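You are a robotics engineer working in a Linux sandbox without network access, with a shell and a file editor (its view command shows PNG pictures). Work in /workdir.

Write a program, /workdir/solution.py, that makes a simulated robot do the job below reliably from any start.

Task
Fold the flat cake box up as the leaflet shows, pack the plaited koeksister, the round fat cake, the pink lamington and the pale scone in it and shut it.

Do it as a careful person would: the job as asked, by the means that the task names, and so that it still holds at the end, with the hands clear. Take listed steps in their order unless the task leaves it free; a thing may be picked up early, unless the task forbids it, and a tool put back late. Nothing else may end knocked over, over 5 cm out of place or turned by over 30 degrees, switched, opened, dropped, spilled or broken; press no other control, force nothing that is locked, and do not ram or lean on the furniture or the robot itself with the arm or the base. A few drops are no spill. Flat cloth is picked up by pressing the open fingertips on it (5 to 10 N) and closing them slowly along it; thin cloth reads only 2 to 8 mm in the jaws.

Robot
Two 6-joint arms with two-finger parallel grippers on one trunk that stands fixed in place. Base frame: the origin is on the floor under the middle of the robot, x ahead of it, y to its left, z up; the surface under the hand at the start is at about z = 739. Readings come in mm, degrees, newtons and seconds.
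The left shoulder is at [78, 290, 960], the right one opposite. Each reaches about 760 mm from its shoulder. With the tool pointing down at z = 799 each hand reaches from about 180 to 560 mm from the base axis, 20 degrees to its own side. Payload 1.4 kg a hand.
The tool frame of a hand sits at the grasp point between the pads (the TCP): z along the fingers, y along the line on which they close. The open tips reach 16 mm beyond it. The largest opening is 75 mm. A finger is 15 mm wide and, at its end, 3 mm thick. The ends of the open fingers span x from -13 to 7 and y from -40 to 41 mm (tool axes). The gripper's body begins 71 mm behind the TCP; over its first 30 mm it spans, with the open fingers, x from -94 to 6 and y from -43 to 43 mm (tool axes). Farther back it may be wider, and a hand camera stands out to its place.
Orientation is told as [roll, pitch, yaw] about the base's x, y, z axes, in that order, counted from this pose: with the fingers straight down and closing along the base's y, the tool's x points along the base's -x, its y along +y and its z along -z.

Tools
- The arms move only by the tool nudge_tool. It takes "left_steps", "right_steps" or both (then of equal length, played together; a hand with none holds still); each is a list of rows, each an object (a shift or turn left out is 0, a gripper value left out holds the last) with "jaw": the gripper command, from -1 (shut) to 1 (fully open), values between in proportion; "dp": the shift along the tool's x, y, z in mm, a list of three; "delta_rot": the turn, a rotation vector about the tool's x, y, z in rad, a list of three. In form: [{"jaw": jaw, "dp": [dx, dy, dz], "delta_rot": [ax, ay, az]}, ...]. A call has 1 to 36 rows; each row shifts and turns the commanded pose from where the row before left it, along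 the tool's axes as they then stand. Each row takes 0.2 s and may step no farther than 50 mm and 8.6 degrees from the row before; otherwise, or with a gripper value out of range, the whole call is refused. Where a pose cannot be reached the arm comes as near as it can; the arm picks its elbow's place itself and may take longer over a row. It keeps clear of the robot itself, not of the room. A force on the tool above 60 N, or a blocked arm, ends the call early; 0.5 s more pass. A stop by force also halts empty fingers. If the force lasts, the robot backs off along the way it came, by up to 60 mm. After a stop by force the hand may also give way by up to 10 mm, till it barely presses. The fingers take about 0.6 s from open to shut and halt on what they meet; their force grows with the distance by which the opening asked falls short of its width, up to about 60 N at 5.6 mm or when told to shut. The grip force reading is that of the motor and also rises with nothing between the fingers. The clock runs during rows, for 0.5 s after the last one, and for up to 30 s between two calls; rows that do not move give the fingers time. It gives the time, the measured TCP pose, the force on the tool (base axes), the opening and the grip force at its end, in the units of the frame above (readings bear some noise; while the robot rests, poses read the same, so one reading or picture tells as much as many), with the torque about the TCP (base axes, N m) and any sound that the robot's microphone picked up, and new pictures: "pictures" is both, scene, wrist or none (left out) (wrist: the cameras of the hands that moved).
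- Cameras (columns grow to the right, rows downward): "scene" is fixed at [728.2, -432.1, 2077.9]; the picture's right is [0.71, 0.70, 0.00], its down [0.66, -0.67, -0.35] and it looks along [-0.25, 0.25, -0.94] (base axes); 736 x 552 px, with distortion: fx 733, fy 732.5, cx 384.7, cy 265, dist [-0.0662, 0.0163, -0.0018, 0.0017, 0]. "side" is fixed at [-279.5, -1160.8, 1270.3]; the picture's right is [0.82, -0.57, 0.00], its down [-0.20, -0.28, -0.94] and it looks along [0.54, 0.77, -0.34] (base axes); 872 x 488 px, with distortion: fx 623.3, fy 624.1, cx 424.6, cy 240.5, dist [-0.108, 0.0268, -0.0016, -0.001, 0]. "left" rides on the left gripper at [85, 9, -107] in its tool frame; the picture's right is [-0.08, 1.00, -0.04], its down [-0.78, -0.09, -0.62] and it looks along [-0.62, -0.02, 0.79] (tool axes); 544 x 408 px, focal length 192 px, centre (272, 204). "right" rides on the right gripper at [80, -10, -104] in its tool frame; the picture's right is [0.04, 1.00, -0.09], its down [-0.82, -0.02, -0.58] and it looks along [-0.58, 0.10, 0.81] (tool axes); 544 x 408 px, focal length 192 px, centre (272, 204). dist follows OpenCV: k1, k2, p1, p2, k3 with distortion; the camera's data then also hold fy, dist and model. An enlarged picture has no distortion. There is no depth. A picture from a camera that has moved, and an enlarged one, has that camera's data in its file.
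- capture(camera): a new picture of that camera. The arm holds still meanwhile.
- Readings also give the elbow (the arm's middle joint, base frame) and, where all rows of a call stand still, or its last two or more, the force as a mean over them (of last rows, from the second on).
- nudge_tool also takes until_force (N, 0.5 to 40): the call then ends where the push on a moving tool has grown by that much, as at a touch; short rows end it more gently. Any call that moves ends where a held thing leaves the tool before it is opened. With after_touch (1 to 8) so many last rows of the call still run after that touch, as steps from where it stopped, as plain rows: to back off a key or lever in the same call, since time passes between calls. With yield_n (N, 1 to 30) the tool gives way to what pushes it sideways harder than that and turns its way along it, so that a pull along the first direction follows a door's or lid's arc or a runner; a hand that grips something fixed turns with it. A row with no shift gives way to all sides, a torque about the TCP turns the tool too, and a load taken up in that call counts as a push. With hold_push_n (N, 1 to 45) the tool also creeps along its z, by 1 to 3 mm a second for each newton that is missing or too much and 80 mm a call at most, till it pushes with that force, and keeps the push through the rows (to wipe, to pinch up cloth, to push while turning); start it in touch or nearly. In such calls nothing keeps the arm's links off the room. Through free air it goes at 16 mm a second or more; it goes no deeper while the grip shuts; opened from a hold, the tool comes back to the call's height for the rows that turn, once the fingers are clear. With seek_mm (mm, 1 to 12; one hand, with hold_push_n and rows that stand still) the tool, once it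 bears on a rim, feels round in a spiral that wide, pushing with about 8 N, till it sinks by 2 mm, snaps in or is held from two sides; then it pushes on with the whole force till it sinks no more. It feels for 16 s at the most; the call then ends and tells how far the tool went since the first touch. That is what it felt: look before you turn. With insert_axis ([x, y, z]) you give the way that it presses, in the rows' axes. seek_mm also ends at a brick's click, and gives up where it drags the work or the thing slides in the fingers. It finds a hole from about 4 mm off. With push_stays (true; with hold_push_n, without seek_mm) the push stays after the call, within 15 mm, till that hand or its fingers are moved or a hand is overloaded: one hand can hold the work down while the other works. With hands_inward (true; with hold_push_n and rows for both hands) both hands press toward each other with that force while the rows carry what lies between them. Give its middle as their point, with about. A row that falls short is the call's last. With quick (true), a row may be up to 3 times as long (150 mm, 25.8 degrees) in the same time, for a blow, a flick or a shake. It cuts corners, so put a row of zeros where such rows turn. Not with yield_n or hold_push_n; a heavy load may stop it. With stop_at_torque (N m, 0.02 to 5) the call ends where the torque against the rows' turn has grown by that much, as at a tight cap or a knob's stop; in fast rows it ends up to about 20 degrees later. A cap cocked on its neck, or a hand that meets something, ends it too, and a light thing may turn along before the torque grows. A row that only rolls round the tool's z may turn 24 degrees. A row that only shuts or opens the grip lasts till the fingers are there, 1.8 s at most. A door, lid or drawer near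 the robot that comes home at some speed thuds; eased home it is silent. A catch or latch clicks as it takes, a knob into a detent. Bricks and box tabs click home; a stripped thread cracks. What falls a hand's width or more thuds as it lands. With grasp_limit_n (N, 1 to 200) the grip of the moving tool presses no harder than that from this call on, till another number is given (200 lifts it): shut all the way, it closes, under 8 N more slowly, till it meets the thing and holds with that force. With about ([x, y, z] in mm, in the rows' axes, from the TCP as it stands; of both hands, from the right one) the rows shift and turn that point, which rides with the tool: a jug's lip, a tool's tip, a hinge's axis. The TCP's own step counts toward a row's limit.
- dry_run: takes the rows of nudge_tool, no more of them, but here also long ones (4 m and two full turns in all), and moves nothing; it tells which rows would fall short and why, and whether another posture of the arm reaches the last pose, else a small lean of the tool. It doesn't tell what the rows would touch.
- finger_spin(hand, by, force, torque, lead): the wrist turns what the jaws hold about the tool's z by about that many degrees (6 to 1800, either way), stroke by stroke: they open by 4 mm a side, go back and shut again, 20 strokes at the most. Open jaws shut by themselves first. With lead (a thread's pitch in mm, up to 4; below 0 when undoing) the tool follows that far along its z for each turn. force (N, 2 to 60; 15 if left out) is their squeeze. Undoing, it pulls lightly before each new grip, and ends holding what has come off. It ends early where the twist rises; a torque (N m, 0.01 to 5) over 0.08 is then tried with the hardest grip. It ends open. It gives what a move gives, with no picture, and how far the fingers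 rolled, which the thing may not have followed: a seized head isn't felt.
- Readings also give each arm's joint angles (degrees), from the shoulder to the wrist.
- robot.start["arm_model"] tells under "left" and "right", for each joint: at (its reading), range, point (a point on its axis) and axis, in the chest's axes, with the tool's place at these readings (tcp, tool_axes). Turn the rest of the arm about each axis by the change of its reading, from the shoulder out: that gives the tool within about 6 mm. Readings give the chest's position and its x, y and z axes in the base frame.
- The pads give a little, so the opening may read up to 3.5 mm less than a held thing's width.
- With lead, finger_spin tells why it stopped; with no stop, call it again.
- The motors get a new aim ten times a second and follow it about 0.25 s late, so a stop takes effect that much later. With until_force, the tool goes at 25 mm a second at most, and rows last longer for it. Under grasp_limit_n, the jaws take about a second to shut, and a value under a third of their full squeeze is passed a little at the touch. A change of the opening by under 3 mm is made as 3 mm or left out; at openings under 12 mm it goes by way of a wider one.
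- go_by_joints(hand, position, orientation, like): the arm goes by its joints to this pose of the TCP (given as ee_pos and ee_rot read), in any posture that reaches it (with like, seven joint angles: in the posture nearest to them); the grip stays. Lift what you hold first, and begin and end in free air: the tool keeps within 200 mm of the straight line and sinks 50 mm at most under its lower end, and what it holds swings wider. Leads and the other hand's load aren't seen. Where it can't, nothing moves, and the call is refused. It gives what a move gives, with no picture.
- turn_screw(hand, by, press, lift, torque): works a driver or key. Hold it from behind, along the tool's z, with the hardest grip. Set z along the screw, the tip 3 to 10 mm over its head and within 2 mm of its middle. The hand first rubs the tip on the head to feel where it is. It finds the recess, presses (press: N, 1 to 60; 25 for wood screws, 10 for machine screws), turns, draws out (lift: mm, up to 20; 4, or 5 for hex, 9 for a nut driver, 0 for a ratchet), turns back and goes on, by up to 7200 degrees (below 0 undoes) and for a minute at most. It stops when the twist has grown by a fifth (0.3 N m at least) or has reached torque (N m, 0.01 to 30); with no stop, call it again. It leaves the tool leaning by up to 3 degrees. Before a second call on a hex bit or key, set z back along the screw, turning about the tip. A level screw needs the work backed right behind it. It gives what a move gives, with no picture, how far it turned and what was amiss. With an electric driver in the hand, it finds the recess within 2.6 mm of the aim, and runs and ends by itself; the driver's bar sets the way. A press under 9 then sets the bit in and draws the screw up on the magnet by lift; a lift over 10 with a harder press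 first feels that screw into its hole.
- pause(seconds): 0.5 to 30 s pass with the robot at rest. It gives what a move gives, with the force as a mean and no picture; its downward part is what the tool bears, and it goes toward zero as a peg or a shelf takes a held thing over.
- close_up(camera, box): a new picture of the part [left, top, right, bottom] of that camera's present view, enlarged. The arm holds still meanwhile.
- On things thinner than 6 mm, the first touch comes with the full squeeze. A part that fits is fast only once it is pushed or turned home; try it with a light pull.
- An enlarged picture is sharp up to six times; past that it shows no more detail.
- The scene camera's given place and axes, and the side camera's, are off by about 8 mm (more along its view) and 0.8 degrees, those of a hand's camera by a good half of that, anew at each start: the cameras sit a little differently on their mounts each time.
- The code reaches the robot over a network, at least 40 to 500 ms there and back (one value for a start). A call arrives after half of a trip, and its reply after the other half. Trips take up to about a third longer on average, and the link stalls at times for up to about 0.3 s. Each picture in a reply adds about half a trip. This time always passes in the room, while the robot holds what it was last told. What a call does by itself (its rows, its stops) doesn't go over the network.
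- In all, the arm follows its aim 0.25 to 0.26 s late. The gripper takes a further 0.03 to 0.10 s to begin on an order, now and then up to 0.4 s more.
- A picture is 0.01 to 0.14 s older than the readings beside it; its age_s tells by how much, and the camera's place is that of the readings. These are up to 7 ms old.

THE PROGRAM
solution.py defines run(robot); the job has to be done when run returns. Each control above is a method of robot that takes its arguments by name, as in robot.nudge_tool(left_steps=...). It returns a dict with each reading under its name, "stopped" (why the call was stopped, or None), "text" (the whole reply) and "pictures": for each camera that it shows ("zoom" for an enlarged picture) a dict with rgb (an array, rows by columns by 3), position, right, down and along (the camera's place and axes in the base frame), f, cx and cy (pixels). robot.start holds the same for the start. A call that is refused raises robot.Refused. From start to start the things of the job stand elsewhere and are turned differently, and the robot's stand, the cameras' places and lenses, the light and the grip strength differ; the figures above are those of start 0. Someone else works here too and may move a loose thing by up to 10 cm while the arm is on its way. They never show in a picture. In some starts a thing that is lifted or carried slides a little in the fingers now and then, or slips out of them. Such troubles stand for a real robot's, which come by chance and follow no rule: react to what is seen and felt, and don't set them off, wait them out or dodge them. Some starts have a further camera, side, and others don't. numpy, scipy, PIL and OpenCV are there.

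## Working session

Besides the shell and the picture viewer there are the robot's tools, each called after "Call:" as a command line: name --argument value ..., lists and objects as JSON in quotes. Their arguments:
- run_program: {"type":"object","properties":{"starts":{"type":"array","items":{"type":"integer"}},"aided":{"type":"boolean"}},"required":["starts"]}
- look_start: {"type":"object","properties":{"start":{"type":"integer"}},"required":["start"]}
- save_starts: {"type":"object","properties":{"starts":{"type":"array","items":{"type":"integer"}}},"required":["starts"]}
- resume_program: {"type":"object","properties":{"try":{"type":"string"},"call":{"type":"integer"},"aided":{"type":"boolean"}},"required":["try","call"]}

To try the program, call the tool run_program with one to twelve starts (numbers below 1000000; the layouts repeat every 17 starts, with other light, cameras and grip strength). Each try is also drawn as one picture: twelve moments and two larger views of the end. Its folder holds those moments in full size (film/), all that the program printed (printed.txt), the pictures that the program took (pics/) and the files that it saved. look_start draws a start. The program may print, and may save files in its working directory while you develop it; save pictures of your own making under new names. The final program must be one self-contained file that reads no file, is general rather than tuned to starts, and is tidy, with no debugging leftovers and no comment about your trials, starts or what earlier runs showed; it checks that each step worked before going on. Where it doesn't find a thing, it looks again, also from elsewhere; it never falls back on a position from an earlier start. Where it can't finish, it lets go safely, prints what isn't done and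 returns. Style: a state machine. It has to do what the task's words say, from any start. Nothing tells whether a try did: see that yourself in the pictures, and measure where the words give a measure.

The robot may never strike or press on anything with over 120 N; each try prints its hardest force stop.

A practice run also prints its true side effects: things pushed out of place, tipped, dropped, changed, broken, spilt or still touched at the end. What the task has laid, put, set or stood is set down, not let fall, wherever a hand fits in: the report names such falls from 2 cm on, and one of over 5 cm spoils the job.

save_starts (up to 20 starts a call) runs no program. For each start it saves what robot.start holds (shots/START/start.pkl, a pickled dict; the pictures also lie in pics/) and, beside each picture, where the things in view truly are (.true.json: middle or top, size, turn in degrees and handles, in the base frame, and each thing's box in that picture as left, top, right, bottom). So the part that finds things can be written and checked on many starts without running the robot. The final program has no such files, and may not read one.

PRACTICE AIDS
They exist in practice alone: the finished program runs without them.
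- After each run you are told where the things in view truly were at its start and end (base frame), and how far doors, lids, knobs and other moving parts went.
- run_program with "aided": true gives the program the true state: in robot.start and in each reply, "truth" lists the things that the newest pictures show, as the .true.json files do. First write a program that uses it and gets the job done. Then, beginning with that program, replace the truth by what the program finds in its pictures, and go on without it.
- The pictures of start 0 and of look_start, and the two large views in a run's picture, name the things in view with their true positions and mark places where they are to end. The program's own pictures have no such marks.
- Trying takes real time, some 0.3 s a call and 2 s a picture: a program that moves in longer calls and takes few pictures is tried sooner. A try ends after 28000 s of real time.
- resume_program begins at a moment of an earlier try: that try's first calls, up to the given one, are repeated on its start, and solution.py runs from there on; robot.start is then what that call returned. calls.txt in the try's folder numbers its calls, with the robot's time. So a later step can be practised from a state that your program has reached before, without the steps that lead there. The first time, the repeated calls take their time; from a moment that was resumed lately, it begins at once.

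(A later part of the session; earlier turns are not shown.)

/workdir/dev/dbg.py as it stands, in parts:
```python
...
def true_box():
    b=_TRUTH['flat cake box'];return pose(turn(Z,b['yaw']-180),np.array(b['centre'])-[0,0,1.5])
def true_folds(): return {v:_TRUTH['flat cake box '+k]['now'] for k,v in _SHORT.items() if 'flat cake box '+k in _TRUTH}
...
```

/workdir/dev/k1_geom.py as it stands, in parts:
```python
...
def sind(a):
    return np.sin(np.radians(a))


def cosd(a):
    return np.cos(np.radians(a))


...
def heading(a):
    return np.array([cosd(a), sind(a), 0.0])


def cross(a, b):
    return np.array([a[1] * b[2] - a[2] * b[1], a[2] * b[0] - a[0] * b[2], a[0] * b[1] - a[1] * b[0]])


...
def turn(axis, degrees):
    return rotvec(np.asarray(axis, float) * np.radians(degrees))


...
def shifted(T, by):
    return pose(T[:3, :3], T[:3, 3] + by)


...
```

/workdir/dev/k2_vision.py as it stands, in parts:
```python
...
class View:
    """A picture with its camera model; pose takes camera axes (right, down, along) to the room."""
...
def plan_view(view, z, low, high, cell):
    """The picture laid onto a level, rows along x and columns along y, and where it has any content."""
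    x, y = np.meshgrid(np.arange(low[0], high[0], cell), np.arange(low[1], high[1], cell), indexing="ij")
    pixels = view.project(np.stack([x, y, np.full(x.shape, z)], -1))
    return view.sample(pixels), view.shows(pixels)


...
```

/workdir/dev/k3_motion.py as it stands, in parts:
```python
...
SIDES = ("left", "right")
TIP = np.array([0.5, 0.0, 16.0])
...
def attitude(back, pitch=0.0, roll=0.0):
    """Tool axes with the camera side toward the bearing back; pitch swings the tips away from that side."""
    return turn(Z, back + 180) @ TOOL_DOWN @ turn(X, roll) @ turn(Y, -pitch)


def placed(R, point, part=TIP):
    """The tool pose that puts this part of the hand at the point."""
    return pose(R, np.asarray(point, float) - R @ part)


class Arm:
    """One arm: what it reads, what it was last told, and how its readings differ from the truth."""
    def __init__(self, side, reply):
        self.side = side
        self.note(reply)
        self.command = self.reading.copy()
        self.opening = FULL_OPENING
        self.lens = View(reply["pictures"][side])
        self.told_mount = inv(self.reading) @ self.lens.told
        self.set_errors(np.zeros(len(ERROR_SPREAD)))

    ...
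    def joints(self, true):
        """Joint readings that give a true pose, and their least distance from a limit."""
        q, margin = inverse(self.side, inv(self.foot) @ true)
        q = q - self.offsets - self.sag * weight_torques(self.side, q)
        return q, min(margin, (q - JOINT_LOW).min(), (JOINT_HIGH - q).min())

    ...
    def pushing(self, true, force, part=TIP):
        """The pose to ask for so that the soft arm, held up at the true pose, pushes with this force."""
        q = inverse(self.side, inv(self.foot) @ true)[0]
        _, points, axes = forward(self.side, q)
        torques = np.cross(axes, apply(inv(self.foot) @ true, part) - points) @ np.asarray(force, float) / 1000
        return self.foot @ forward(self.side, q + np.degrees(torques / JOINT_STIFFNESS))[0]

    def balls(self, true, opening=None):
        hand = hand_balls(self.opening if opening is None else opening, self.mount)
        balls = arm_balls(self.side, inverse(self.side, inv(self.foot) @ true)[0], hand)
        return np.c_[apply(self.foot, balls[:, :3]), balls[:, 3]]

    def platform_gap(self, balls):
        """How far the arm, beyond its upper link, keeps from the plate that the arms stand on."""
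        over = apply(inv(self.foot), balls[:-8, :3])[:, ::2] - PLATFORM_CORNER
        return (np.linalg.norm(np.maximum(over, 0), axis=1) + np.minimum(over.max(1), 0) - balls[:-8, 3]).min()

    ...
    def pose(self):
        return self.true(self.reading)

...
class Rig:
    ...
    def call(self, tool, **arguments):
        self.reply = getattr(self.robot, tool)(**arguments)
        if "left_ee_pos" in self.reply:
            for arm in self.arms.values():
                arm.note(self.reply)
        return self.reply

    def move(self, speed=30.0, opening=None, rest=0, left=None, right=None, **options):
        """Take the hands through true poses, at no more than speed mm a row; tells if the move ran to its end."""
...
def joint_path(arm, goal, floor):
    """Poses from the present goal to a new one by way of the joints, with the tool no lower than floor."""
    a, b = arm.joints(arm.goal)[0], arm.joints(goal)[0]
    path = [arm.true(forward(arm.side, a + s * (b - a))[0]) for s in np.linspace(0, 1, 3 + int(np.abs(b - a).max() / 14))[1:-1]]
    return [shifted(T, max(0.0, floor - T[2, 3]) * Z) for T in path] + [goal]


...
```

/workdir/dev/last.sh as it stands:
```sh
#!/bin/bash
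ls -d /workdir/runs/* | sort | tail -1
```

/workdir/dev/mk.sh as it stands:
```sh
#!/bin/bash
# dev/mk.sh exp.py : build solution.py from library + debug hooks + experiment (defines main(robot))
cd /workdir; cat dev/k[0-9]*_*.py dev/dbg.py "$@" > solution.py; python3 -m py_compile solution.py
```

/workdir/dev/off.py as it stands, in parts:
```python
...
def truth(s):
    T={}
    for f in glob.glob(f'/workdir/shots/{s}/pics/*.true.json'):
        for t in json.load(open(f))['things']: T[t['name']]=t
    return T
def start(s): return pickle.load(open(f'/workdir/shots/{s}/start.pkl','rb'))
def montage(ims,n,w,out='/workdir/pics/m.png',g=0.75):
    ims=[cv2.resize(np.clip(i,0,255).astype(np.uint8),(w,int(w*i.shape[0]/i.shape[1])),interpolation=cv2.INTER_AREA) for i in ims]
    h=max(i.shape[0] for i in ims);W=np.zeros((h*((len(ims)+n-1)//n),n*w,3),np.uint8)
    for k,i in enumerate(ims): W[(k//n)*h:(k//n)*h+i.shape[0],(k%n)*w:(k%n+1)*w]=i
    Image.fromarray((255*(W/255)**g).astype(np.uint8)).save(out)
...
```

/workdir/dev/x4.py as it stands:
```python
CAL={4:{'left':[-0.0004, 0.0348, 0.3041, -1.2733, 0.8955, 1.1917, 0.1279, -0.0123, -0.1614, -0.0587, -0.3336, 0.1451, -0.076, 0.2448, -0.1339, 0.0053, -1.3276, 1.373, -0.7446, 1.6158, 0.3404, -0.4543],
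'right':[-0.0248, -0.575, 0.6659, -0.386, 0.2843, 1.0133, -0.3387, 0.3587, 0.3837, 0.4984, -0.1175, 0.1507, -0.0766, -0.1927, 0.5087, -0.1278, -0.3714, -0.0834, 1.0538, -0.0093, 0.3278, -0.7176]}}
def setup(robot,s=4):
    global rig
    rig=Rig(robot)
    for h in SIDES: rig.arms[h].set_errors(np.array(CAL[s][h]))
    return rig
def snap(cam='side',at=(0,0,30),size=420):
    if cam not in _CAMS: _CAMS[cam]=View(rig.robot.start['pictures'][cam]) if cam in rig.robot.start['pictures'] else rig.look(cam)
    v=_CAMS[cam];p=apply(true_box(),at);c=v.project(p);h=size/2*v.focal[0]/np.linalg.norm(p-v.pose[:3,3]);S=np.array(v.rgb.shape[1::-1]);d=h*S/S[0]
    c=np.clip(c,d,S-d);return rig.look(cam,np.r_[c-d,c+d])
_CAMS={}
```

```bash
cd /workdir && d=$(dev/last.sh) && cat $d/log.txt
```

```text
#1 t1 l[-120.7 462.9 229.2] F[-5 -1 -2] w0.0 g41 |box 428,-132,735 y1
#2 t4 r[101.1 -216.2 28.5] F[10 -2 0] w61.9 g0 |box 428,-132,735 y1
#3 t7 r[99.2 -219.7 -1. ] F[3 0 14] w61.9 g0 |box 428,-132,735 y1
#4 t9 r[92.4 -221.2 -0.6] F[4 -1 14] w55.8 g8 |box 429,-132,735 y2
#5 t11 r[92.4 -221.2 -0.6] F[4 -1 14] w55.8 g8 |box 429,-132,735 y2
#6 t12 r[96.1 -219.4 5.7] F[2 -1 13] w52.7 g7 |box 428,-132,735 y1 fW16
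   in -12.2 -0.2 out r 40.7 ang 12.2
#7 t14 r[96.5 -219.8 6.8] F[2 0 12] w49.3 g6 |box 427,-132,735 y1 fW18
   in -9.8 -0.2 out r 39.7 ang 15.6
#8 t15 r[92. -219.3 6.2] F[5 -1 11] w35.0 g0 |box 427,-132,735 y1 fW4
   in -7.2 0.0 out r 28.1 ang 19.3
#9 t18 r[105.3 -216.8 12.4] F[-2 1 1] w63.9 g0 |box 426,-132,735 y0 fW4
#10 t19 r[105.8 -217.5 59.8] F[-5 1 0] w63.9 g0 |box 426,-132,735 y0 fW4
#11 t26 r[-108.4 -29.8 28.4] F[0 0 2] w70.7 g0 |box 426,-132,735 y0
#12 t28 r[-110.9 -30.4 0.3] F[-3 -2 10] w70.7 g0 |box 426,-132,735 y0
#13 t30 r[-105.6 -31.3 0.4] F[-1 0 9] w62.9 g6 |box 424,-132,735 y0
#14 t32 r[-105.6 -31.3 0.4] F[-3 0 9] w62.9 g7 |box 424,-132,735 y0
#15 t34 r[-102.2 -30.6 6.1] F[1 -1 7] w45.9 g0 |box 424,-131,735 y0
   in -6.9 0.8 out r 39.3 ang 12.3
#16 t35 r[-113.1 -31.8 9.6] F[-1 1 2] w70.7 g0 |box 425,-131,735 y0
#17 t37 r[-107. -30.4 54.6] F[5 2 -2] w71.1 g0 |box 425,-131,735 y0
#18 t39 r[-149.2 -29.6 5.3] F[0 -1 3] w0.0 g44 |box 425,-131,735 y0
#19 t43 l[56.1 55.9 55.7] F[9 -6 -1] w70.0 g0 |box 425,-131,735 y0
#20 t47 l[54.1 58.3 1.7] F[-2 2 15] w70.0 g0 |box 425,-131,735 y0
#21 t50 r[-122.3 -29.2 23.4] F[0 1 -1] w0.0 g43 |box 425,-131,735 y0 nS2
#22 t52 r[-148.2 -31.2 5.1] F[2 0 -1] w0.0 g44 |box 425,-131,735 y0 nS2
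#23 t83 |box 425,-131,735 y0 nS2
```

```bash
cd /workdir && cat > dev/p1.py <<'E'
def pinch(arm,B,hinge,out,b,back,limit,top,speed=20,push=10,a=8,pitch=0,lean=-2.0):
    o=heading(out);ax=cross(o,Z);R0=attitude(back,pitch);sg=np.sign(R0[:,1]@o);hinge=np.array([*hinge,3.0])
    def hand(w,a,ang,push=0):
        part=TIP-[0,sg*w/2,0]
        return arm.pushing(B@placed(turn(ax,ang)@R0,hinge-a*o,part),[0,0,-push],part)
    def mv(sp,op,path,**k): rig.move(sp,op,**{arm.side:path},**k)
    w=b+a+8
    H=hand(w,a,lean)
    mv(45,w,joint_path(arm,shifted(H,25*Z),B[2,3]+40),grasp_limit_n=200)
    mv(10,w,[H,hand(w,a,lean,push)],rest=1)
    for k in range(5):
        w=arm.width
        mv(3,0,[hand(b+a,a,lean,push)],rest=2,grasp_limit_n=limit)
        if w-arm.width<0.5 or rig.reply[arm.side+'_grasp_force']>0.65*limit: break
    w=arm.width;a=w-b
    mv(speed,0,[hand(w,a,t,push) for t in [lean+1,lean+2.5,*np.arange(top,3,-7.5)[::-1]]])
    ok=arm.width>b-4
    mv(20,w+8,[hand(w+8,a,top,1)]*2+[shifted(hand(w+8,a,top/2),50*Z)],grasp_limit_n=200)
    return ok
E
cat > dev/e7.py <<'E'
def main(robot):
    setup(robot);B=true_box()
    L,R=rig.left,rig.right
    def P(p,back,pitch=0,roll=0,part=TIP): return B@placed(attitude(back,pitch,roll),p,part)
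    rig.move(45,0,left=joint_path(L,placed(attitude(180),[300,330,960]),900))
    for args in (((82.3,-220),0,42.2,90,5,30),((86.5,-30),0,50.7,270,8,30),((-86.5,-30),180,50.7,270,6,28)):
        for k in range(3):
            if pinch(R,true_box(),*args): break
    B=true_box()
    roll=20
    def Q(x,z): return P([-x,-30,z],260,0,roll)
    rig.move(20,0,right=[Q(150,50),Q(150,4)])
    HL=P([35,55,3],100,35)
    rig.move(45,70,left=joint_path(L,shifted(HL,50*Z),820))
    rig.move(10,rest=3,left=[HL,L.pushing(HL,[0,0,-14])])
    for a in (45,60,75,90,105,120,135,150,170):
        arc=[Q(86.5+42*cosd(b)+4*sind(b),max(3,1.5+42*sind(b)-4*cosd(b)-2*sind(b))) for b in np.arange(10,a+1,5)]
        rig.move(8,rest=2,right=[Q(145,1),Q(133,1)]+arc)
        rig.move(15,rest=1,right=arc[::-3]+[Q(148,6)])
        if a in (90,120): rig.call('pause',seconds=15)
        if true_folds()['near side']<8: break
    rig.call('pause',seconds=30)
    snap('side',(-100,0,20),350)
E
dev/mk.sh dev/x4.py dev/p1.py dev/e7.py
```

```text
(no output)
```

Call:
run_program --starts '[4]' --aided true

```text
start 4: the program ran to its end; ended at 250 s after 72 calls; force stops 0; side effects: cake box is still touched; picture: runs/016_start4/film.png
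truly, at the start (base frame, mm): flat cake box middle [428.0, -132.0, 735.0], turned -179.0 degrees; plaited koeksister middle [394.0, 350.0, 748.0], turned -134.0 degrees; flat cake box inside top [428.0, -134.0, 737.0], turned -179.0 degrees; round fat cake middle [446.0, 316.0, 752.0], turned 173.0 degrees; pink lamington middle [529.0, 281.0, 751.0], turned 37.0 degrees; pale scone middle [607.0, 281.0, 752.0], turned 91.0 degrees; flat cake box right front ear middle [314.0, -28.0, 735.0], turned to -0.0 degrees (shut 90.0, open 0.0); flat cake box right side middle [316.0, -135.0, 735.0], turned to 0.0 degrees (shut 90.0, open 0.0); flat cake box front wall middle [425.0, -25.0, 735.0], turned to -0.0 degrees (shut 90.0, open 0.0); flat cake box wall top middle [425.0, 4.0, 735.0], turned to -0.0 degrees (shut 90.0, open 0.0); flat cake box inner wall middle [424.0, 32.0, 735.0], turned to -0.0 degrees (shut 90.0, open 0.0); flat cake box right back ear middle [319.0, -242.0, 735.0], turned to 0.0 degrees (shut 90.0, open 0.0); flat cake box back wall middle [431.0, -239.0, 735.0], turned to -0.0 degrees (shut 90.0, open 0.0); flat cake box left front ear middle [537.0, -22.0, 735.0], turned to -0.0 degrees (shut 90.0, open 0.0); flat cake box left side middle [540.0, -129.0, 735.0], turned to 0.0 degrees (shut 90.0, open 0.0); enamel cake tray middle [509.0, 306.0, 740.0], turned -106.0 degrees
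truly, at the end (base frame, mm): flat cake box middle [428.0, -134.0, 735.0], turned -173.0 degrees; plaited koeksister middle [394.0, 350.0, 748.0], turned -134.0 degrees; flat cake box inside top [428.0, -135.0, 737.0], turned -173.0 degrees; round fat cake middle [446.0, 316.0, 752.0], turned 173.0 degrees; pink lamington middle [529.0, 281.0, 751.0], turned 37.0 degrees; pale scone middle [607.0, 281.0, 752.0], turned 91.0 degrees; flat cake box right side middle [318.0, -148.0, 741.0], turned to 13.3 degrees (shut 90.0, open 0.0); flat cake box front wall middle [414.0, -27.0, 735.0], turned to 0.0 degrees (shut 90.0, open 0.0); flat cake box wall top middle [411.0, 1.0, 735.0], turned to -0.0 degrees (shut 90.0, open 0.0); flat cake box left front ear middle [524.0, -13.0, 744.0], turned to -0.0 degrees (shut 90.0, open 0.0); flat cake box left side middle [538.0, -119.0, 744.0], turned to 18.8 degrees (shut 90.0, open 0.0); flat cake box inner wall middle [407.0, 30.0, 735.0], turned to -0.0 degrees (shut 90.0, open 0.0); flat cake box right back ear middle [332.0, -254.0, 741.0], turned to 0.1 degrees (shut 90.0, open 0.0); flat cake box right front ear middle [304.0, -41.0, 741.0], turned to 0.0 degrees (shut 90.0, open 0.0); flat cake box back wall middle [442.0, -240.0, 735.0], turned to -0.0 degrees (shut 90.0, open 0.0); flat cake box left back ear middle [552.0, -225.0, 744.0], turned to -0.0 degrees (shut 90.0, open 0.0)
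truly, parts that move: flat cake box right front ear turns from 90 (shut) to 0 (open) degrees: -0 at the start, -0 to -0 on the way, 0 at the end; flat cake box right side turns from 90 (shut) to 0 (open) degrees: 0 at the start, 0 to 38.9 on the way, 13.3 at the end; flat cake box front wall turns from 90 (shut) to 0 (open) degrees: -0 at the start, -0 to 0.2 on the way, 0 at the end; flat cake box wall top turns from 90 (shut) to 0 (open) degrees: -0 at the start, -0 to -0 on the way, -0 at the end; flat cake box inner wall turns from 90 (shut) to 0 (open) degrees: -0 at the start, -0 to -0 on the way, -0 at the end; flat cake box right back ear turns from 90 (shut) to 0 (open) degrees: 0 at the start, 0 to 0.1 on the way, 0.1 at the end; flat cake box back wall turns from 90 (shut) to 0 (open) degrees: -0 at the start, -0.1 to -0 on the way, -0 at the end; flat cake box left front ear turns from 90 (shut) to 0 (open) degrees: -0 at the start, -0 to -0 on the way, -0 at the end
```

```bash
cd /workdir && d=$(dev/last.sh) && cat $d/log.txt
```

```text
#1 t1 l[-120.3 462.8 229. ] F[-3 -1 -1] w0.0 g41 |box 428,-132,735 y1
#2 t4 r[103.8 -216.6 29.2] F[8 -2 0] w58.1 g0 |box 428,-132,735 y1
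#3 t7 r[102.2 -218.6 0.3] F[3 -1 10] w58.1 g0 |box 428,-132,735 y1
#4 t8 r[99.5 -219.6 0.1] F[-1 1 9] w50.7 g8 |box 428,-132,735 y1 fW1
#5 t11 r[81.1 -218.2 8.4] F[-1 0 8] w25.2 g0 |box 430,-133,735 y2 fW8
#6 t13 r[96.1 -222.2 61.7] F[-11 1 1] w59.2 g0 |box 430,-133,735 y2 fW8
#7 t15 r[102.8 -220.9 30.2] F[-11 2 1] w59.2 g0 |box 430,-133,735 y2 fW8
#8 t17 r[102.7 -222.2 0.2] F[4 -1 9] w59.2 g0 |box 430,-133,735 y2 fW8
#9 t19 r[98.5 -222.2 0.4] F[5 0 10] w48.6 g9 |box 430,-133,735 y2 fW9
#10 t22 r[87.1 -221.8 7.9] F[-1 -1 10] w23.5 g0 |box 430,-133,735 y2 fW14
#11 t24 r[103. -220.9 62.7] F[-8 2 1] w56.8 g0 |box 430,-133,735 y2 fW14
#12 t25 r[102.9 -221.5 29.4] F[-12 2 0] w56.8 g0 |box 430,-133,735 y2 fW14
#13 t28 r[101.9 -221.8 0.3] F[-2 0 9] w56.8 g0 |box 430,-133,735 y2 fW14
#14 t29 r[97.8 -221.8 0.1] F[3 -2 9] w47.9 g4 |box 430,-133,735 y2 fW15
#15 t32 r[97.8 -220.2 11.7] F[-1 -1 11] w40.8 g6 |box 428,-133,735 y1 fW37
#16 t34 r[108.8 -219.6 61.5] F[-7 -1 2] w55.8 g0 |box 428,-133,735 y1 fW20
#17 t39 r[112.9 -29.7 29.1] F[10 4 -1] w66.6 g0 |box 428,-133,735 y1 fW20
#18 t42 r[111.1 -29.6 -0. ] F[3 1 10] w66.6 g0 |box 428,-133,735 y1 fW20
#19 t43 r[107.4 -31.4 0. ] F[2 0 10] w59.2 g8 |box 429,-132,735 y1 fW20
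#20 t47 r[94.1 -31.7 9.3] F[4 2 6] w27.5 g0 |box 429,-132,735 y1 fS6 fW20
#21 t49 r[109.6 -30.7 63.1] F[-10 -3 0] w66.6 g0 |box 428,-132,735 y1 fS6 fW20
#22 t50 r[111. -29.7 29. ] F[-11 -3 1] w66.6 g0 |box 428,-132,735 y1 fS6 fW20
#23 t53 r[111.9 -29.4 -0.5] F[-11 -3 9] w66.6 g0 |box 428,-132,735 y1 fS6 fW20
#24 t54 r[107.2 -28.7 -0. ] F[4 2 9] w58.5 g10 |box 430,-132,735 y1 fS6 fW20
#25 t57 r[102.4 -31.4 10.6] F[2 4 8] w34.3 g0 |box 423,-132,735 y2 fS15 fW20
#26 t59 r[116.4 -32.3 63.9] F[-5 -1 -2] w66.3 g0 |box 422,-132,735 y2 fS14 fW20
#27 t61 r[111.5 -28.5 29.6] F[-15 -5 1] w66.3 g0 |box 422,-132,735 y2 fS14 fW20
#28 t63 r[110.8 -29.4 -0.1] F[-2 1 10] w66.3 g0 |box 422,-132,735 y2 fS14 fW20
#29 t65 r[106.6 -29.3 0.1] F[-1 0 9] w57.5 g7 |box 423,-132,735 y2 fS14 fW20
#30 t67 r[107.2 -29.3 14.4] F[5 3 7] w46.9 g8 |box 416,-132,735 y2 fS41 fW20
#31 t69 r[116.7 -30.8 63. ] F[-5 -2 -1] w65.6 g0 |box 416,-132,735 y2 fS19 fW20
#32 t72 r[-113. -32.1 24.7] F[-2 0 1] w65.6 g0 |box 416,-132,735 y2 fS19
#33 t74 r[-115.5 -31.9 0.8] F[-4 -2 9] w65.6 g0 |box 416,-132,735 y2 fS19
#34 t75 r[-109.9 -31.6 1. ] F[-1 1 8] w55.8 g10 |box 414,-132,735 y2 fS19
#35 t78 r[-96.9 -31.3 10.6] F[5 2 5] w33.3 g0 |box 412,-131,735 y2 nS6 fS19
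#36 t80 r[-108. -31.9 60.1] F[5 2 -2] w64.3 g0 |box 412,-131,735 y2 nS6 fS19
#37 t81 r[-110.5 -30.9 27.2] F[5 1 -2] w67.3 g0 |box 412,-131,735 y2 nS6 fS19
#38 t84 r[-115. -31. 1.1] F[0 -1 10] w67.3 g0 |box 412,-131,735 y2 nS6 fS19
#39 t85 r[-109.5 -31.5 0.9] F[-2 0 10] w56.8 g8 |box 410,-131,735 y2 nS6 fS19
#40 t88 r[-104. -30.9 12.3] F[-6 -3 7] w41.5 g0 |box 412,-130,735 y2 nS11 fS19
#41 t89 r[-111.5 -32.4 58.5] F[6 2 -1] w64.9 g0 |box 412,-130,735 y2 nS11 fS19
#42 t91 r[-112.6 -31. 25.2] F[3 2 -2] w64.9 g0 |box 412,-130,735 y2 nS11 fS19
#43 t93 r[-114. -31. 0.9] F[0 1 11] w64.9 g0 |box 412,-130,735 y2 nS11 fS19
#44 t94 r[-108.6 -31.6 0.8] F[-1 2 11] w54.7 g10 |box 410,-130,735 y2 nS11 fS19
#45 t97 r[-109.4 -29.8 13.8] F[-6 -2 10] w45.2 g14 |box 416,-130,735 y2 nS30 fS19
#46 t99 r[-116.6 -31.5 60.7] F[7 3 -2] w63.2 g0 |box 416,-130,735 y2 nS13 fS19
#47 t102 r[-149.1 -30.2 5.2] F[2 -1 4] w0.0 g43 |box 416,-130,735 y2 nS13 fS19
#48 t105 l[34.4 57.5 53.7] F[-4 3 1] w69.7 g0 |box 416,-130,735 y2 nS13 fS19
#49 t110 l[33.8 58.6 1.9] F[-1 0 14] w69.7 g0 |box 416,-130,735 y2 nS13 fS19
#50 t113 r[-132.7 -33.7 19.7] F[-2 0 -2] w0.0 g43 |box 416,-130,735 y2 nS29 fS19
#51 t115 r[-149.3 -31.7 4.4] F[1 -1 0] w0.0 g43 |box 417,-130,735 y2 nS14 fS19
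#52 t119 r[-131.4 -31.9 24.8] F[-4 0 -4] w0.0 g43 |box 418,-131,735 y3 nS34 fS19
#53 t121 r[-150.4 -29. 4.4] F[2 1 -1] w0.0 g43 |box 418,-131,735 y3 nS13 fS19
#54 t126 r[-128.3 -30.5 28.6] F[-3 0 -2] w0.0 g43 |box 419,-132,735 y4 nS39 fS19
#55 t128 r[-151.7 -25.1 4.9] F[1 0 -2] w0.0 g43 |box 419,-132,735 y4 nS13 fS19
#56 t133 r[-128.4 -27.3 29.7] F[-7 1 0] w0.0 g43 |box 423,-134,735 y5 nS39 fS19
#57 t136 r[-157. -19.8 4. ] F[1 2 -1] w0.0 g43 |box 423,-134,735 y5 nS17 fS19
#58 t152 |box 423,-134,735 y5 nS17 fS19
#59 t157 r[-129. -22.6 29.5] F[-8 0 2] w0.0 g43 |box 428,-133,735 y8 nS37 fS19
#60 t160 r[-160.9 -13.7 3.7] F[1 1 0] w0.0 g43 |box 428,-133,735 y8 nS13 fS19
#61 t166 r[-83.5 -22.1 37.2] F[-1 0 0] w0.0 g43 |box 428,-133,735 y7 nS13 fS19
#62 t169 r[-160.4 -14.7 4.3] F[1 0 -1] w0.0 g43 |box 428,-133,735 y7 nS13 fS19
#63 t185 |box 428,-133,735 y7 nS13 fS19
#64 t192 r[-73.9 -21.7 31.2] F[-2 0 1] w0.0 g43 |box 428,-133,735 y7 nS13 fS19
#65 t195 r[-159.2 -16.2 3. ] F[2 1 -1] w0.0 g43 |box 428,-133,735 y7 nS13 fS19
#66 t203 r[-65.5 -23.4 23.4] F[-3 -1 1] w0.0 g43 |box 428,-133,735 y7 nS13 fS19
#67 t206 r[-158.9 -16.9 3.4] F[1 1 -2] w0.0 g43 |box 428,-133,735 y7 nS14 fS19
#68 t214 r[-58.8 -22.6 10.5] F[-3 0 1] w0.0 g43 |box 428,-134,735 y7 nS14 fS19
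#69 t215 r[-58.7 -22.7 10.5] F[-2 0 1] w0.0 g44 |box 428,-134,735 y7 nS14 fS19
#70 t219 r[-157.6 -14.2 4.9] F[1 0 0] w0.0 g43 |box 428,-134,735 y7 nS13 fS19
#71 t250 |box 428,-134,735 y7 nS13 fS19
```

```bash
cd /workdir && cat > dev/e7.py <<'E'
def main(robot):
    setup(robot);B=true_box()
    L,R=rig.left,rig.right
    def P(p,back,pitch=0,roll=0,part=TIP): return B@placed(attitude(back,pitch,roll),p,part)
    rig.move(45,0,left=joint_path(L,placed(attitude(180),[300,330,960]),900))
    for args in (((82.3,-220),0,42.2,90,5,30),((86.5,-30),0,50.7,270,8,30),((-86.5,-30),180,50.7,270,6,28)):
        for k in range(2):
            if pinch(R,true_box(),*args,push=22,a=15): break
    B=true_box()
    def Q(x,z,roll=20): return P([-x,-30,z],260,0,roll)
    def A(a):
        e=np.array([86.5+50.7*cosd(a)+1.5*sind(a),1.5+50.7*sind(a)-1.5*cosd(a)])
        d=min(12,(e[1]-1)/cosd(20))
        if a<70: p=e+d*np.array([-sind(20),-cosd(20)])+2*np.array([cosd(20),-sind(20)])
        else: p=e-12*np.array([cosd(a),sind(a)])+[1,0]
        return Q(*p)
    rig.move(20,0,right=[Q(150,50),Q(150,4)])
    HL=P([35,55,3],100,35)
    rig.move(45,70,left=joint_path(L,shifted(HL,50*Z),820))
    rig.move(10,rest=3,left=[HL,L.pushing(HL,[0,0,-20])])
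    for a in (60,90,105,120,135,150,170):
        a0=true_folds()['near side']
        arc=[A(b) for b in np.linspace(a0,a,12)]
        rig.move(8,rest=2,right=[shifted(arc[0],-8*B[:3,0])]+arc)
        rig.move(15,rest=1,right=[shifted(arc[-1],-20*B[:3,0]+(a>100)*20*Z),Q(150,40)])
        if a in (90,120): rig.call('pause',seconds=15)
        if true_folds()['near side']<8: break
    rig.call('pause',seconds=30)
    snap('side',(-100,0,20),350)
E
dev/mk.sh dev/x4.py dev/p1.py dev/e7.py
```

```text
(no output)
```

Call:
run_program --starts '[4]' --aided true

```text
start 4: the program ran to its end; ended at 112 s after 33 calls; force stops 0; side effects: cake box is still touched; picture: runs/017_start4/film.png
truly, at the start (base frame, mm): flat cake box middle [428.0, -132.0, 735.0], turned -179.0 degrees; plaited koeksister middle [394.0, 350.0, 748.0], turned -134.0 degrees; flat cake box inside top [428.0, -134.0, 737.0], turned -179.0 degrees; round fat cake middle [446.0, 316.0, 752.0], turned 173.0 degrees; pink lamington middle [529.0, 281.0, 751.0], turned 37.0 degrees; pale scone middle [607.0, 281.0, 752.0], turned 91.0 degrees; flat cake box right front ear middle [314.0, -28.0, 735.0], turned to -0.0 degrees (shut 90.0, open 0.0); flat cake box right side middle [316.0, -135.0, 735.0], turned to 0.0 degrees (shut 90.0, open 0.0); flat cake box front wall middle [425.0, -25.0, 735.0], turned to -0.0 degrees (shut 90.0, open 0.0); flat cake box wall top middle [425.0, 4.0, 735.0], turned to -0.0 degrees (shut 90.0, open 0.0); flat cake box inner wall middle [424.0, 32.0, 735.0], turned to -0.0 degrees (shut 90.0, open 0.0); flat cake box right back ear middle [319.0, -242.0, 735.0], turned to 0.0 degrees (shut 90.0, open 0.0); flat cake box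 back wall middle [431.0, -239.0, 735.0], turned to -0.0 degrees (shut 90.0, open 0.0); flat cake box left front ear middle [537.0, -22.0, 735.0], turned to -0.0 degrees (shut 90.0, open 0.0); flat cake box left side middle [540.0, -129.0, 735.0], turned to 0.0 degrees (shut 90.0, open 0.0); enamel cake tray middle [509.0, 306.0, 740.0], turned -106.0 degrees
truly, at the end (base frame, mm): flat cake box middle [421.0, -131.0, 735.0], turned -178.0 degrees; plaited koeksister middle [394.0, 350.0, 748.0], turned -134.0 degrees; flat cake box inside top [421.0, -133.0, 737.0], turned -178.0 degrees; round fat cake middle [446.0, 316.0, 752.0], turned 173.0 degrees; pink lamington middle [529.0, 281.0, 751.0], turned 37.0 degrees; pale scone middle [607.0, 281.0, 752.0], turned 91.0 degrees; flat cake box front wall middle [418.0, -24.0, 735.0], turned to 0.0 degrees (shut 90.0, open 0.0); flat cake box right side middle [309.0, -134.0, 738.0], turned to 5.3 degrees (shut 90.0, open 0.0); flat cake box wall top middle [417.0, 5.0, 735.0], turned to -0.0 degrees (shut 90.0, open 0.0); flat cake box left front ear middle [529.0, -20.0, 742.0], turned to 0.0 degrees (shut 90.0, open 0.0); flat cake box right back ear middle [313.0, -241.0, 738.0], turned to 0.0 degrees (shut 90.0, open 0.0); flat cake box left side middle [532.0, -128.0, 742.0], turned to 15.5 degrees (shut 90.0, open 0.0); flat cake box inner wall middle [416.0, 34.0, 735.0], turned to -0.0 degrees (shut 90.0, open 0.0); flat cake box right front ear middle [306.0, -27.0, 738.0], turned to 0.0 degrees (shut 90.0, open 0.0); flat cake box back wall middle [424.0, -238.0, 735.0], turned to 0.0 degrees (shut 90.0, open 0.0); flat cake box left back ear middle [535.0, -234.0, 742.0], turned to 0.0 degrees (shut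 90.0, open 0.0)
truly, parts that move: flat cake box right front ear turns from 90 (shut) to 0 (open) degrees: -0 at the start, -0 to -0 on the way, 0 at the end; flat cake box right side turns from 90 (shut) to 0 (open) degrees: 0 at the start, 0 to 5.3 on the way, 5.3 at the end; flat cake box front wall turns from 90 (shut) to 0 (open) degrees: -0 at the start, -0 to -0 on the way, 0 at the end; flat cake box wall top turns from 90 (shut) to 0 (open) degrees: -0 at the start, -0 to -0 on the way, -0 at the end; flat cake box inner wall turns from 90 (shut) to 0 (open) degrees: -0 at the start, -0 to -0 on the way, -0 at the end; flat cake box right back ear turns from 90 (shut) to 0 (open) degrees: 0 at the start, 0 to 0 on the way, 0 at the end; flat cake box back wall turns from 90 (shut) to 0 (open) degrees: -0 at the start, -0.1 to -0 on the way, 0 at the end; flat cake box left front ear turns from 90 (shut) to 0 (open) degrees: -0 at the start, -0 to -0 on the way, 0 at the end
```

```bash
cd /workdir && d=$(dev/last.sh) && cat $d/log.txt | cut -d' ' -f1,3-
```

```text
#1 l[-120.1 462.6 228.9] F[-4 1 -2] w0.0 g41 |box 428,-132,735 y1
#2 r[99.2 -216.9 28.9] F[-10 2 2] w64.9 g0 |box 428,-132,735 y1
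#3 r[98.3 -220. -1.9] F[-2 1 20] w64.9 g0 |box 428,-132,735 y1
#4 r[95. -219.9 -1.6] F[1 1 19] w58.5 g8 |box 428,-132,735 y1
#5 r[72.3 -217.1 6.8] F[0 -2 21] w33.0 g0 |box 429,-133,735 y2 fW7
#6 r[93.9 -221.7 64.4] F[-8 1 0] w66.3 g0 |box 429,-133,735 y2 fW7
#7 r[100. -220.4 29.9] F[-13 3 0] w66.3 g0 |box 429,-133,735 y2 fW7
#8 r[98.2 -222. -2. ] F[-1 1 21] w66.3 g0 |box 429,-133,735 y2 fW7
#9 r[93.4 -222.1 -1.8] F[2 -1 20] w56.4 g5 |box 429,-133,735 y2 fW7
#10 r[86.4 -219.5 8.9] F[-1 -1 22] w47.9 g4 |box 428,-132,735 y1 fW44
#11 r[103.3 -221.2 64. ] F[-5 1 0] w64.9 g0 |box 428,-132,735 y1 fW20
#12 r[110.6 -31.2 29.6] F[-8 -3 2] w73.8 g0 |box 428,-132,735 y1 fW20
#13 r[108.3 -30.1 -2.1] F[5 2 21] w73.8 g0 |box 428,-132,735 y1 fW20
#14 r[104.4 -30.4 -1.9] F[3 2 20] w64.9 g12 |box 428,-132,735 y1 fW20
#15 r[92.7 -32.5 12.8] F[0 0 22] w60.9 g10 |box 428,-132,735 y1 fS40 fW20
#16 r[106. -29.5 65.4] F[-9 -4 0] w72.8 g0 |box 428,-132,735 y1 fS16 fW20
#17 r[-107.7 -32.5 27.6] F[6 3 -3] w72.8 g0 |box 428,-132,735 y1 fS16
#18 r[-114.6 -31.2 0.2] F[1 1 19] w72.8 g0 |box 428,-132,735 y1 fS16
#19 r[-108.4 -32. 0.1] F[-1 0 20] w60.9 g6 |box 427,-132,735 y1 fS16
#20 r[-92.2 -31.6 9.1] F[-2 0 19] w37.1 g0 |box 426,-131,735 y1 nS3 fS16
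#21 r[-107.3 -30.5 61. ] F[3 1 -2] w68.3 g0 |box 425,-132,735 y1 nS3 fS16
#22 r[-108.9 -30.7 26.3] F[3 1 -1] w73.4 g0 |box 425,-132,735 y1 nS3 fS16
#23 r[-112.1 -31.2 -0.2] F[0 0 21] w73.4 g0 |box 424,-132,735 y1 nS3 fS16
#24 r[-108.6 -30.3 -0. ] F[0 1 20] w63.2 g20 |box 424,-131,735 y2 nS3 fS16
#25 r[-92.4 -29.3 10.4] F[-4 -2 19] w42.2 g0 |box 422,-131,735 y2 nS3 fS16
#26 r[-105.4 -29.5 61.2] F[4 2 -1] w70.7 g0 |box 421,-131,735 y2 nS3 fS16
#27 r[-150.2 -28.3 6.5] F[1 0 3] w0.0 g43 |box 421,-131,735 y2 nS3 fS16
#28 l[33.9 56.8 54. ] F[-2 3 1] w69.7 g0 |box 421,-131,735 y2 nS3 fS16
#29 l[33. 60. 0.2] F[-2 2 20] w69.7 g0 |box 421,-131,735 y2 nS3 fS16
#30 r[-114.9 -28.5 29.8] F[0 1 -2] w0.0 g43 |box 421,-131,735 y2 nS5 fS16
#31 r[-148.9 -29.2 39.8] F[2 0 -1] w0.0 g43 |box 421,-131,735 y2 nS5 fS16
#32 |box 421,-131,735 y2 nS5 fS16
```

```bash
cd /workdir && python3 - <<'E'
s=open('dev/e7.py').read()
s=s.replace("for args in (((82.3,-220),0,42.2,90,5,30),((86.5,-30),0,50.7,270,8,30),((-86.5,-30),180,50.7,270,6,28)):","for args in (((82.3,-220),0,42.2,90,10,30),((-82.3,-220),180,42.2,90,14,28),((-86.5,-30),180,50.7,270,10,28)):")
s=s.replace("range(2)","range(3)").replace("a=15","a=13")
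open('dev/e7.py','w').write(s)
E
dev/mk.sh dev/x4.py dev/p1.py dev/e7.py
```

```text
(no output)
```

Call:
run_program --starts '[4]' --aided true

```text
start 4: the program ran to its end; ended at 172 s after 37 calls; force stops 0; side effects: cake box is still touched; picture: runs/018_start4/film.png
truly, at the start (base frame, mm): flat cake box middle [428.0, -132.0, 735.0], turned -179.0 degrees; plaited koeksister middle [394.0, 350.0, 748.0], turned -134.0 degrees; flat cake box inside top [428.0, -134.0, 737.0], turned -179.0 degrees; round fat cake middle [446.0, 316.0, 752.0], turned 173.0 degrees; pink lamington middle [529.0, 281.0, 751.0], turned 37.0 degrees; pale scone middle [607.0, 281.0, 752.0], turned 91.0 degrees; flat cake box right front ear middle [314.0, -28.0, 735.0], turned to -0.0 degrees (shut 90.0, open 0.0); flat cake box right side middle [316.0, -135.0, 735.0], turned to 0.0 degrees (shut 90.0, open 0.0); flat cake box front wall middle [425.0, -25.0, 735.0], turned to -0.0 degrees (shut 90.0, open 0.0); flat cake box wall top middle [425.0, 4.0, 735.0], turned to -0.0 degrees (shut 90.0, open 0.0); flat cake box inner wall middle [424.0, 32.0, 735.0], turned to -0.0 degrees (shut 90.0, open 0.0); flat cake box right back ear middle [319.0, -242.0, 735.0], turned to 0.0 degrees (shut 90.0, open 0.0); flat cake box back wall middle [431.0, -239.0, 735.0], turned to -0.0 degrees (shut 90.0, open 0.0); flat cake box left front ear middle [537.0, -22.0, 735.0], turned to -0.0 degrees (shut 90.0, open 0.0); flat cake box left side middle [540.0, -129.0, 735.0], turned to 0.0 degrees (shut 90.0, open 0.0); enamel cake tray middle [509.0, 306.0, 740.0], turned -106.0 degrees
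truly, at the end (base frame, mm): flat cake box middle [438.0, -136.0, 735.0], turned -174.0 degrees; plaited koeksister middle [394.0, 350.0, 748.0], turned -134.0 degrees; flat cake box inside top [438.0, -138.0, 737.0], turned -174.0 degrees; round fat cake middle [446.0, 316.0, 752.0], turned 173.0 degrees; pink lamington middle [529.0, 281.0, 751.0], turned 37.0 degrees; pale scone middle [607.0, 281.0, 752.0], turned 91.0 degrees; flat cake box front wall middle [427.0, -30.0, 735.0], turned to 0.0 degrees (shut 90.0, open 0.0); flat cake box right side middle [328.0, -148.0, 743.0], turned to 17.6 degrees (shut 90.0, open 0.0); flat cake box wall top middle [424.0, -1.0, 735.0], turned to -0.0 degrees (shut 90.0, open 0.0); flat cake box left front ear middle [538.0, -18.0, 735.0], turned to 0.0 degrees (shut 90.0, open 0.0); flat cake box left side middle [550.0, -124.0, 735.0], turned to 0.0 degrees (shut 90.0, open 0.0); flat cake box inner wall middle [421.0, 27.0, 735.0], turned to -0.0 degrees (shut 90.0, open 0.0); flat cake box right back ear middle [340.0, -255.0, 743.0], turned to 0.0 degrees (shut 90.0, open 0.0); flat cake box right front ear middle [317.0, -42.0, 743.0], turned to 0.0 degrees (shut 90.0, open 0.0); flat cake box back wall middle [450.0, -243.0, 735.0], turned to 0.0 degrees (shut 90.0, open 0.0); flat cake box left back ear middle [561.0, -231.0, 735.0], turned to 0.0 degrees (shut 90.0, open 0.0)
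truly, parts that move: flat cake box right front ear turns from 90 (shut) to 0 (open) degrees: -0 at the start, -0 to -0 on the way, 0 at the end; flat cake box right side turns from 90 (shut) to 0 (open) degrees: 0 at the start, 0 to 40.8 on the way, 17.6 at the end; flat cake box front wall turns from 90 (shut) to 0 (open) degrees: -0 at the start, -0 to -0 on the way, 0 at the end; flat cake box wall top turns from 90 (shut) to 0 (open) degrees: -0 at the start, -0 to -0 on the way, -0 at the end; flat cake box inner wall turns from 90 (shut) to 0 (open) degrees: -0 at the start, -0 to -0 on the way, -0 at the end; flat cake box right back ear turns from 90 (shut) to 0 (open) degrees: 0 at the start, 0 to 0 on the way, 0 at the end; flat cake box back wall turns from 90 (shut) to 0 (open) degrees: -0 at the start, -0.1 to -0 on the way, 0 at the end; flat cake box left front ear turns from 90 (shut) to 0 (open) degrees: -0 at the start, -0 to -0 on the way, 0 at the end
```

```bash
cd /workdir && d=$(dev/last.sh) && cat $d/log.txt | cut -d' ' -f1,3- | sed 's/|box [0-9,-]* //'
```

```text
#1 l[-120.1 462.6 228.9] F[-4 1 -2] w0.0 g41 y1
#2 r[100.6 -217.1 29.2] F[10 -2 0] w62.9 g0 y1
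#3 r[98.8 -220. -2. ] F[1 1 20] w63.2 g0 y1
#4 r[95.9 -219.8 -1.6] F[0 1 20] w56.8 g11 y1
#5 r[85.5 -217.8 9.9] F[2 0 22] w49.3 g12 y1 fW40
#6 r[99.9 -219.9 62.9] F[-8 1 0] w64.3 g0 y1 fW17
#7 r[-100.1 -217.9 26.7] F[5 -1 -2] w64.3 g0 y1 fW17
#8 r[-107.1 -219.7 -0.4] F[1 1 21] w64.3 g0 y1 fW17
#9 r[-101.2 -219.2 -0. ] F[-2 2 19] w54.4 g11 y1 fW17
#10 r[-93. -220.1 12.9] F[-2 1 18] w50.7 g11 y1 nW39 fW17
#11 r[-100.9 -221.3 58.8] F[6 0 -1] w62.6 g0 y1 nW15 fW17
#12 r[-107.2 -31.1 25.8] F[1 1 0] w71.7 g0 y1 nW15
#13 r[-112.2 -32.1 -0.1] F[-4 0 21] w71.7 g0 y1 nW15
#14 r[-107.1 -31.4 -0.4] F[-1 0 20] w62.9 g21 y1 nW15
#15 r[-98.8 -31.1 14.5] F[-2 0 20] w59.8 g9 y1 nS38 nW15
#16 r[-107.6 -31.3 59.5] F[5 1 -1] w71.1 g0 y1 nS14 nW15
#17 r[-148.4 -30.7 6.2] F[-1 -1 3] w0.0 g41 y1 nS14 nW15
#18 l[33. 55.7 56. ] F[-10 7 1] w69.7 g0 y1 nS14 nW15
#19 l[32. 60.1 0.2] F[-2 2 22] w69.7 g0 y1 nS14 nW15
#20 r[-131. -33.7 21.5] F[-3 1 -3] w0.0 g42 y1 nS32 nW15
#21 r[-148.5 -30.6 39.4] F[1 1 -1] w0.0 g41 y1 nS15
#22 r[-127. -31.8 28.5] F[-7 0 0] w0.0 g42 y3 nS41 nW15
#23 r[-152.8 -23.5 38.7] F[2 1 0] w0.0 g42 y3 nS17
#24 y3 nS17
#25 r[-128.5 -27.5 28.1] F[-9 0 1] w0.0 g42 y4 nS37
#26 r[-156.3 -20.5 38.9] F[1 0 -1] w0.0 g41 y4 nS18
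#27 r[-133. -24.4 21.9] F[-10 0 2] w0.0 g41 y6 nS28
#28 r[-165.1 -12.9 39.5] F[1 1 -1] w0.0 g41 y6 nS18
#29 y6 nS18
#30 r[-76.5 -22.5 29.6] F[-2 0 1] w0.0 g41 y6 nS18
#31 r[-165. -13.3 38.9] F[1 0 -1] w0.0 g41 y6 nS18
#32 r[-70.4 -22.7 22.4] F[-1 -1 1] w0.0 g41 y6 nS18
#33 r[-163.7 -14.7 37.2] F[3 2 0] w0.0 g41 y6 nS18
#34 r[-64.9 -22.2 9.6] F[-1 0 1] w0.0 g41 y6 nS18
#35 r[-163.4 -13.3 37.1] F[2 3 -3] w0.0 g41 y6 nS18
#36 y6 nS18
```

```bash
cd /workdir
cat > dev/t.py <<'E'
exec(open('/workdir/dev/off.py').read())
st=start(4);arms={s:Arm(s,st) for s in SIDES}
def rng(arm,B,hinge,out):
    o=heading(out);ax=cross(o,Z);best=[]
    for back in (out+90,out-90):
      for pitch in (0,-20,20,35):
        def ok(a):
            T=B@placed(turn(ax,a)@attitude(back,pitch),[*hinge,8])
            return arm.joints(T)[1]>3 and arm.platform_gap(arm.balls(T))>10
        T=B@placed(attitude(back,pitch),np.array([*hinge,8])+20*o)
        if not ok(0) or arm.joints(T)[1]<3: continue
        hi=lo=0
        while hi<55 and ok(hi+5): hi+=5
        while lo>-55 and ok(lo-5): lo-=5
        best.append((hi-abs(pitch)/100,lo,pitch))
    if not best: return '     --     '
    hi,lo,p=max(best);return f'{lo:4d}..{hi:2.0f}p{p:<3d}'
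for side in SIDES:
  print(side,'   nS           fS           nW           fW          flap        inner       front')
  for x in (360,400,440):
    for y in (-220,-140,-60):
        B=pose(p=(x,y,740))
        print(x,y,*[rng(arms[side],B,h,o) for h,o in (((-86,0),180),((86,0),0),((-82,-220),180),((82,-220),0),((0,-285),270),((0,135),90),((0,81),90))])
E
python3 dev/t.py; python3 - <<'E'
exec(open('/workdir/dev/off.py').read())
ims=[]
for s in range(17):
    v=View(start(s)['pictures']['scene']);T=truth(s);z=T['flat cake box']['centre'][2]
    rgb,_=plan_view(v,z,(100,-750),(900,550),4);rgb=rgb*110/rgb.mean()
    for x in range(200,900,200): rgb[(x-100)//4,::4]=255
    for y in range(-600,500,200): rgb[::4,(y+750)//4]=255 if y else (255,0,0)
    im=np.ascontiguousarray(np.clip(rgb[::-1,::-1],0,255).astype(np.uint8));cv2.putText(im,str(s),(3,14),0,0.5,(255,255,0),1);ims.append(im)
montage(ims,5,325,g=1)
E
```

```text
left    nS           fS           nW           fW          flap        inner       front
360 -220  -20..35p35       --           --           --           --       -55..25p35   -55..15p35 
360 -140  -20..55p35    -5..55p35       --           --           --       -55..45p35   -55..35p35 
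360 -60  -20..55p35   -10..55p20   -20..10p35       --           --       -55..55p35   -55..50p35 
400 -220  -35..25p35       --           --           --           --       -55..25p35   -55..10p35 
400 -140  -35..45p35       --           --           --           --       -55..45p35   -55..30p35 
400 -60  -35..55p35   -10..55p35       --           --           --       -55..55p35   -55..50p35 
440 -220  -45..10p35       --           --           --           --       -55..15p35   -55.. 5p35 
440 -140  -45..30p35       --           --           --           --       -55..40p35   -55..25p35 
440 -60  -45..45p35       --           --           --           --       -55..55p35   -55..45p35 
right    nS           fS           nW           fW          flap        inner       front
360 -220  -20..55p0    -25..55p0    -25..55p20   -20..55p0    -35..55p0    -35..55p0    -45..55p0  
360 -140  -20..55p20   -20..55p0    -20..55p0    -25..55p0    -50..55p0    -20..55p0    -30..55p0  
360 -60  -20..55p20   -10..55p0    -20..55p0    -25..55p0    -55..55p0     -5..55p0    -15..55p0  
400 -220  -35..50p-20  -15..55p0    -40..50p-20  -15..55p0    -30..55p0    -30..55p0    -40..55p0  
400 -140  -35..50p-20  -10..55p0    -40..50p-20  -15..55p0    -45..55p0    -15..55p0    -25..55p0  
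400 -60  -35..55p35    -5..55p0    -30..45p0    -20..55p0    -55..55p0    -15..55p20   -10..55p0  
440 -220  -40..45p-20  -10..55p0    -40..45p-20   -5..55p0    -25..55p0    -20..55p0    -30..55p0  
440 -140  -40..45p-20   -5..55p0    -45..40p0    -10..55p0    -40..55p0     -5..55p0    -15..55p0  
440 -60  -40..45p35    -5..55p0    -45..40p0    -10..55p0    -55..55p0     -5..55p20   -20..55p20 
```

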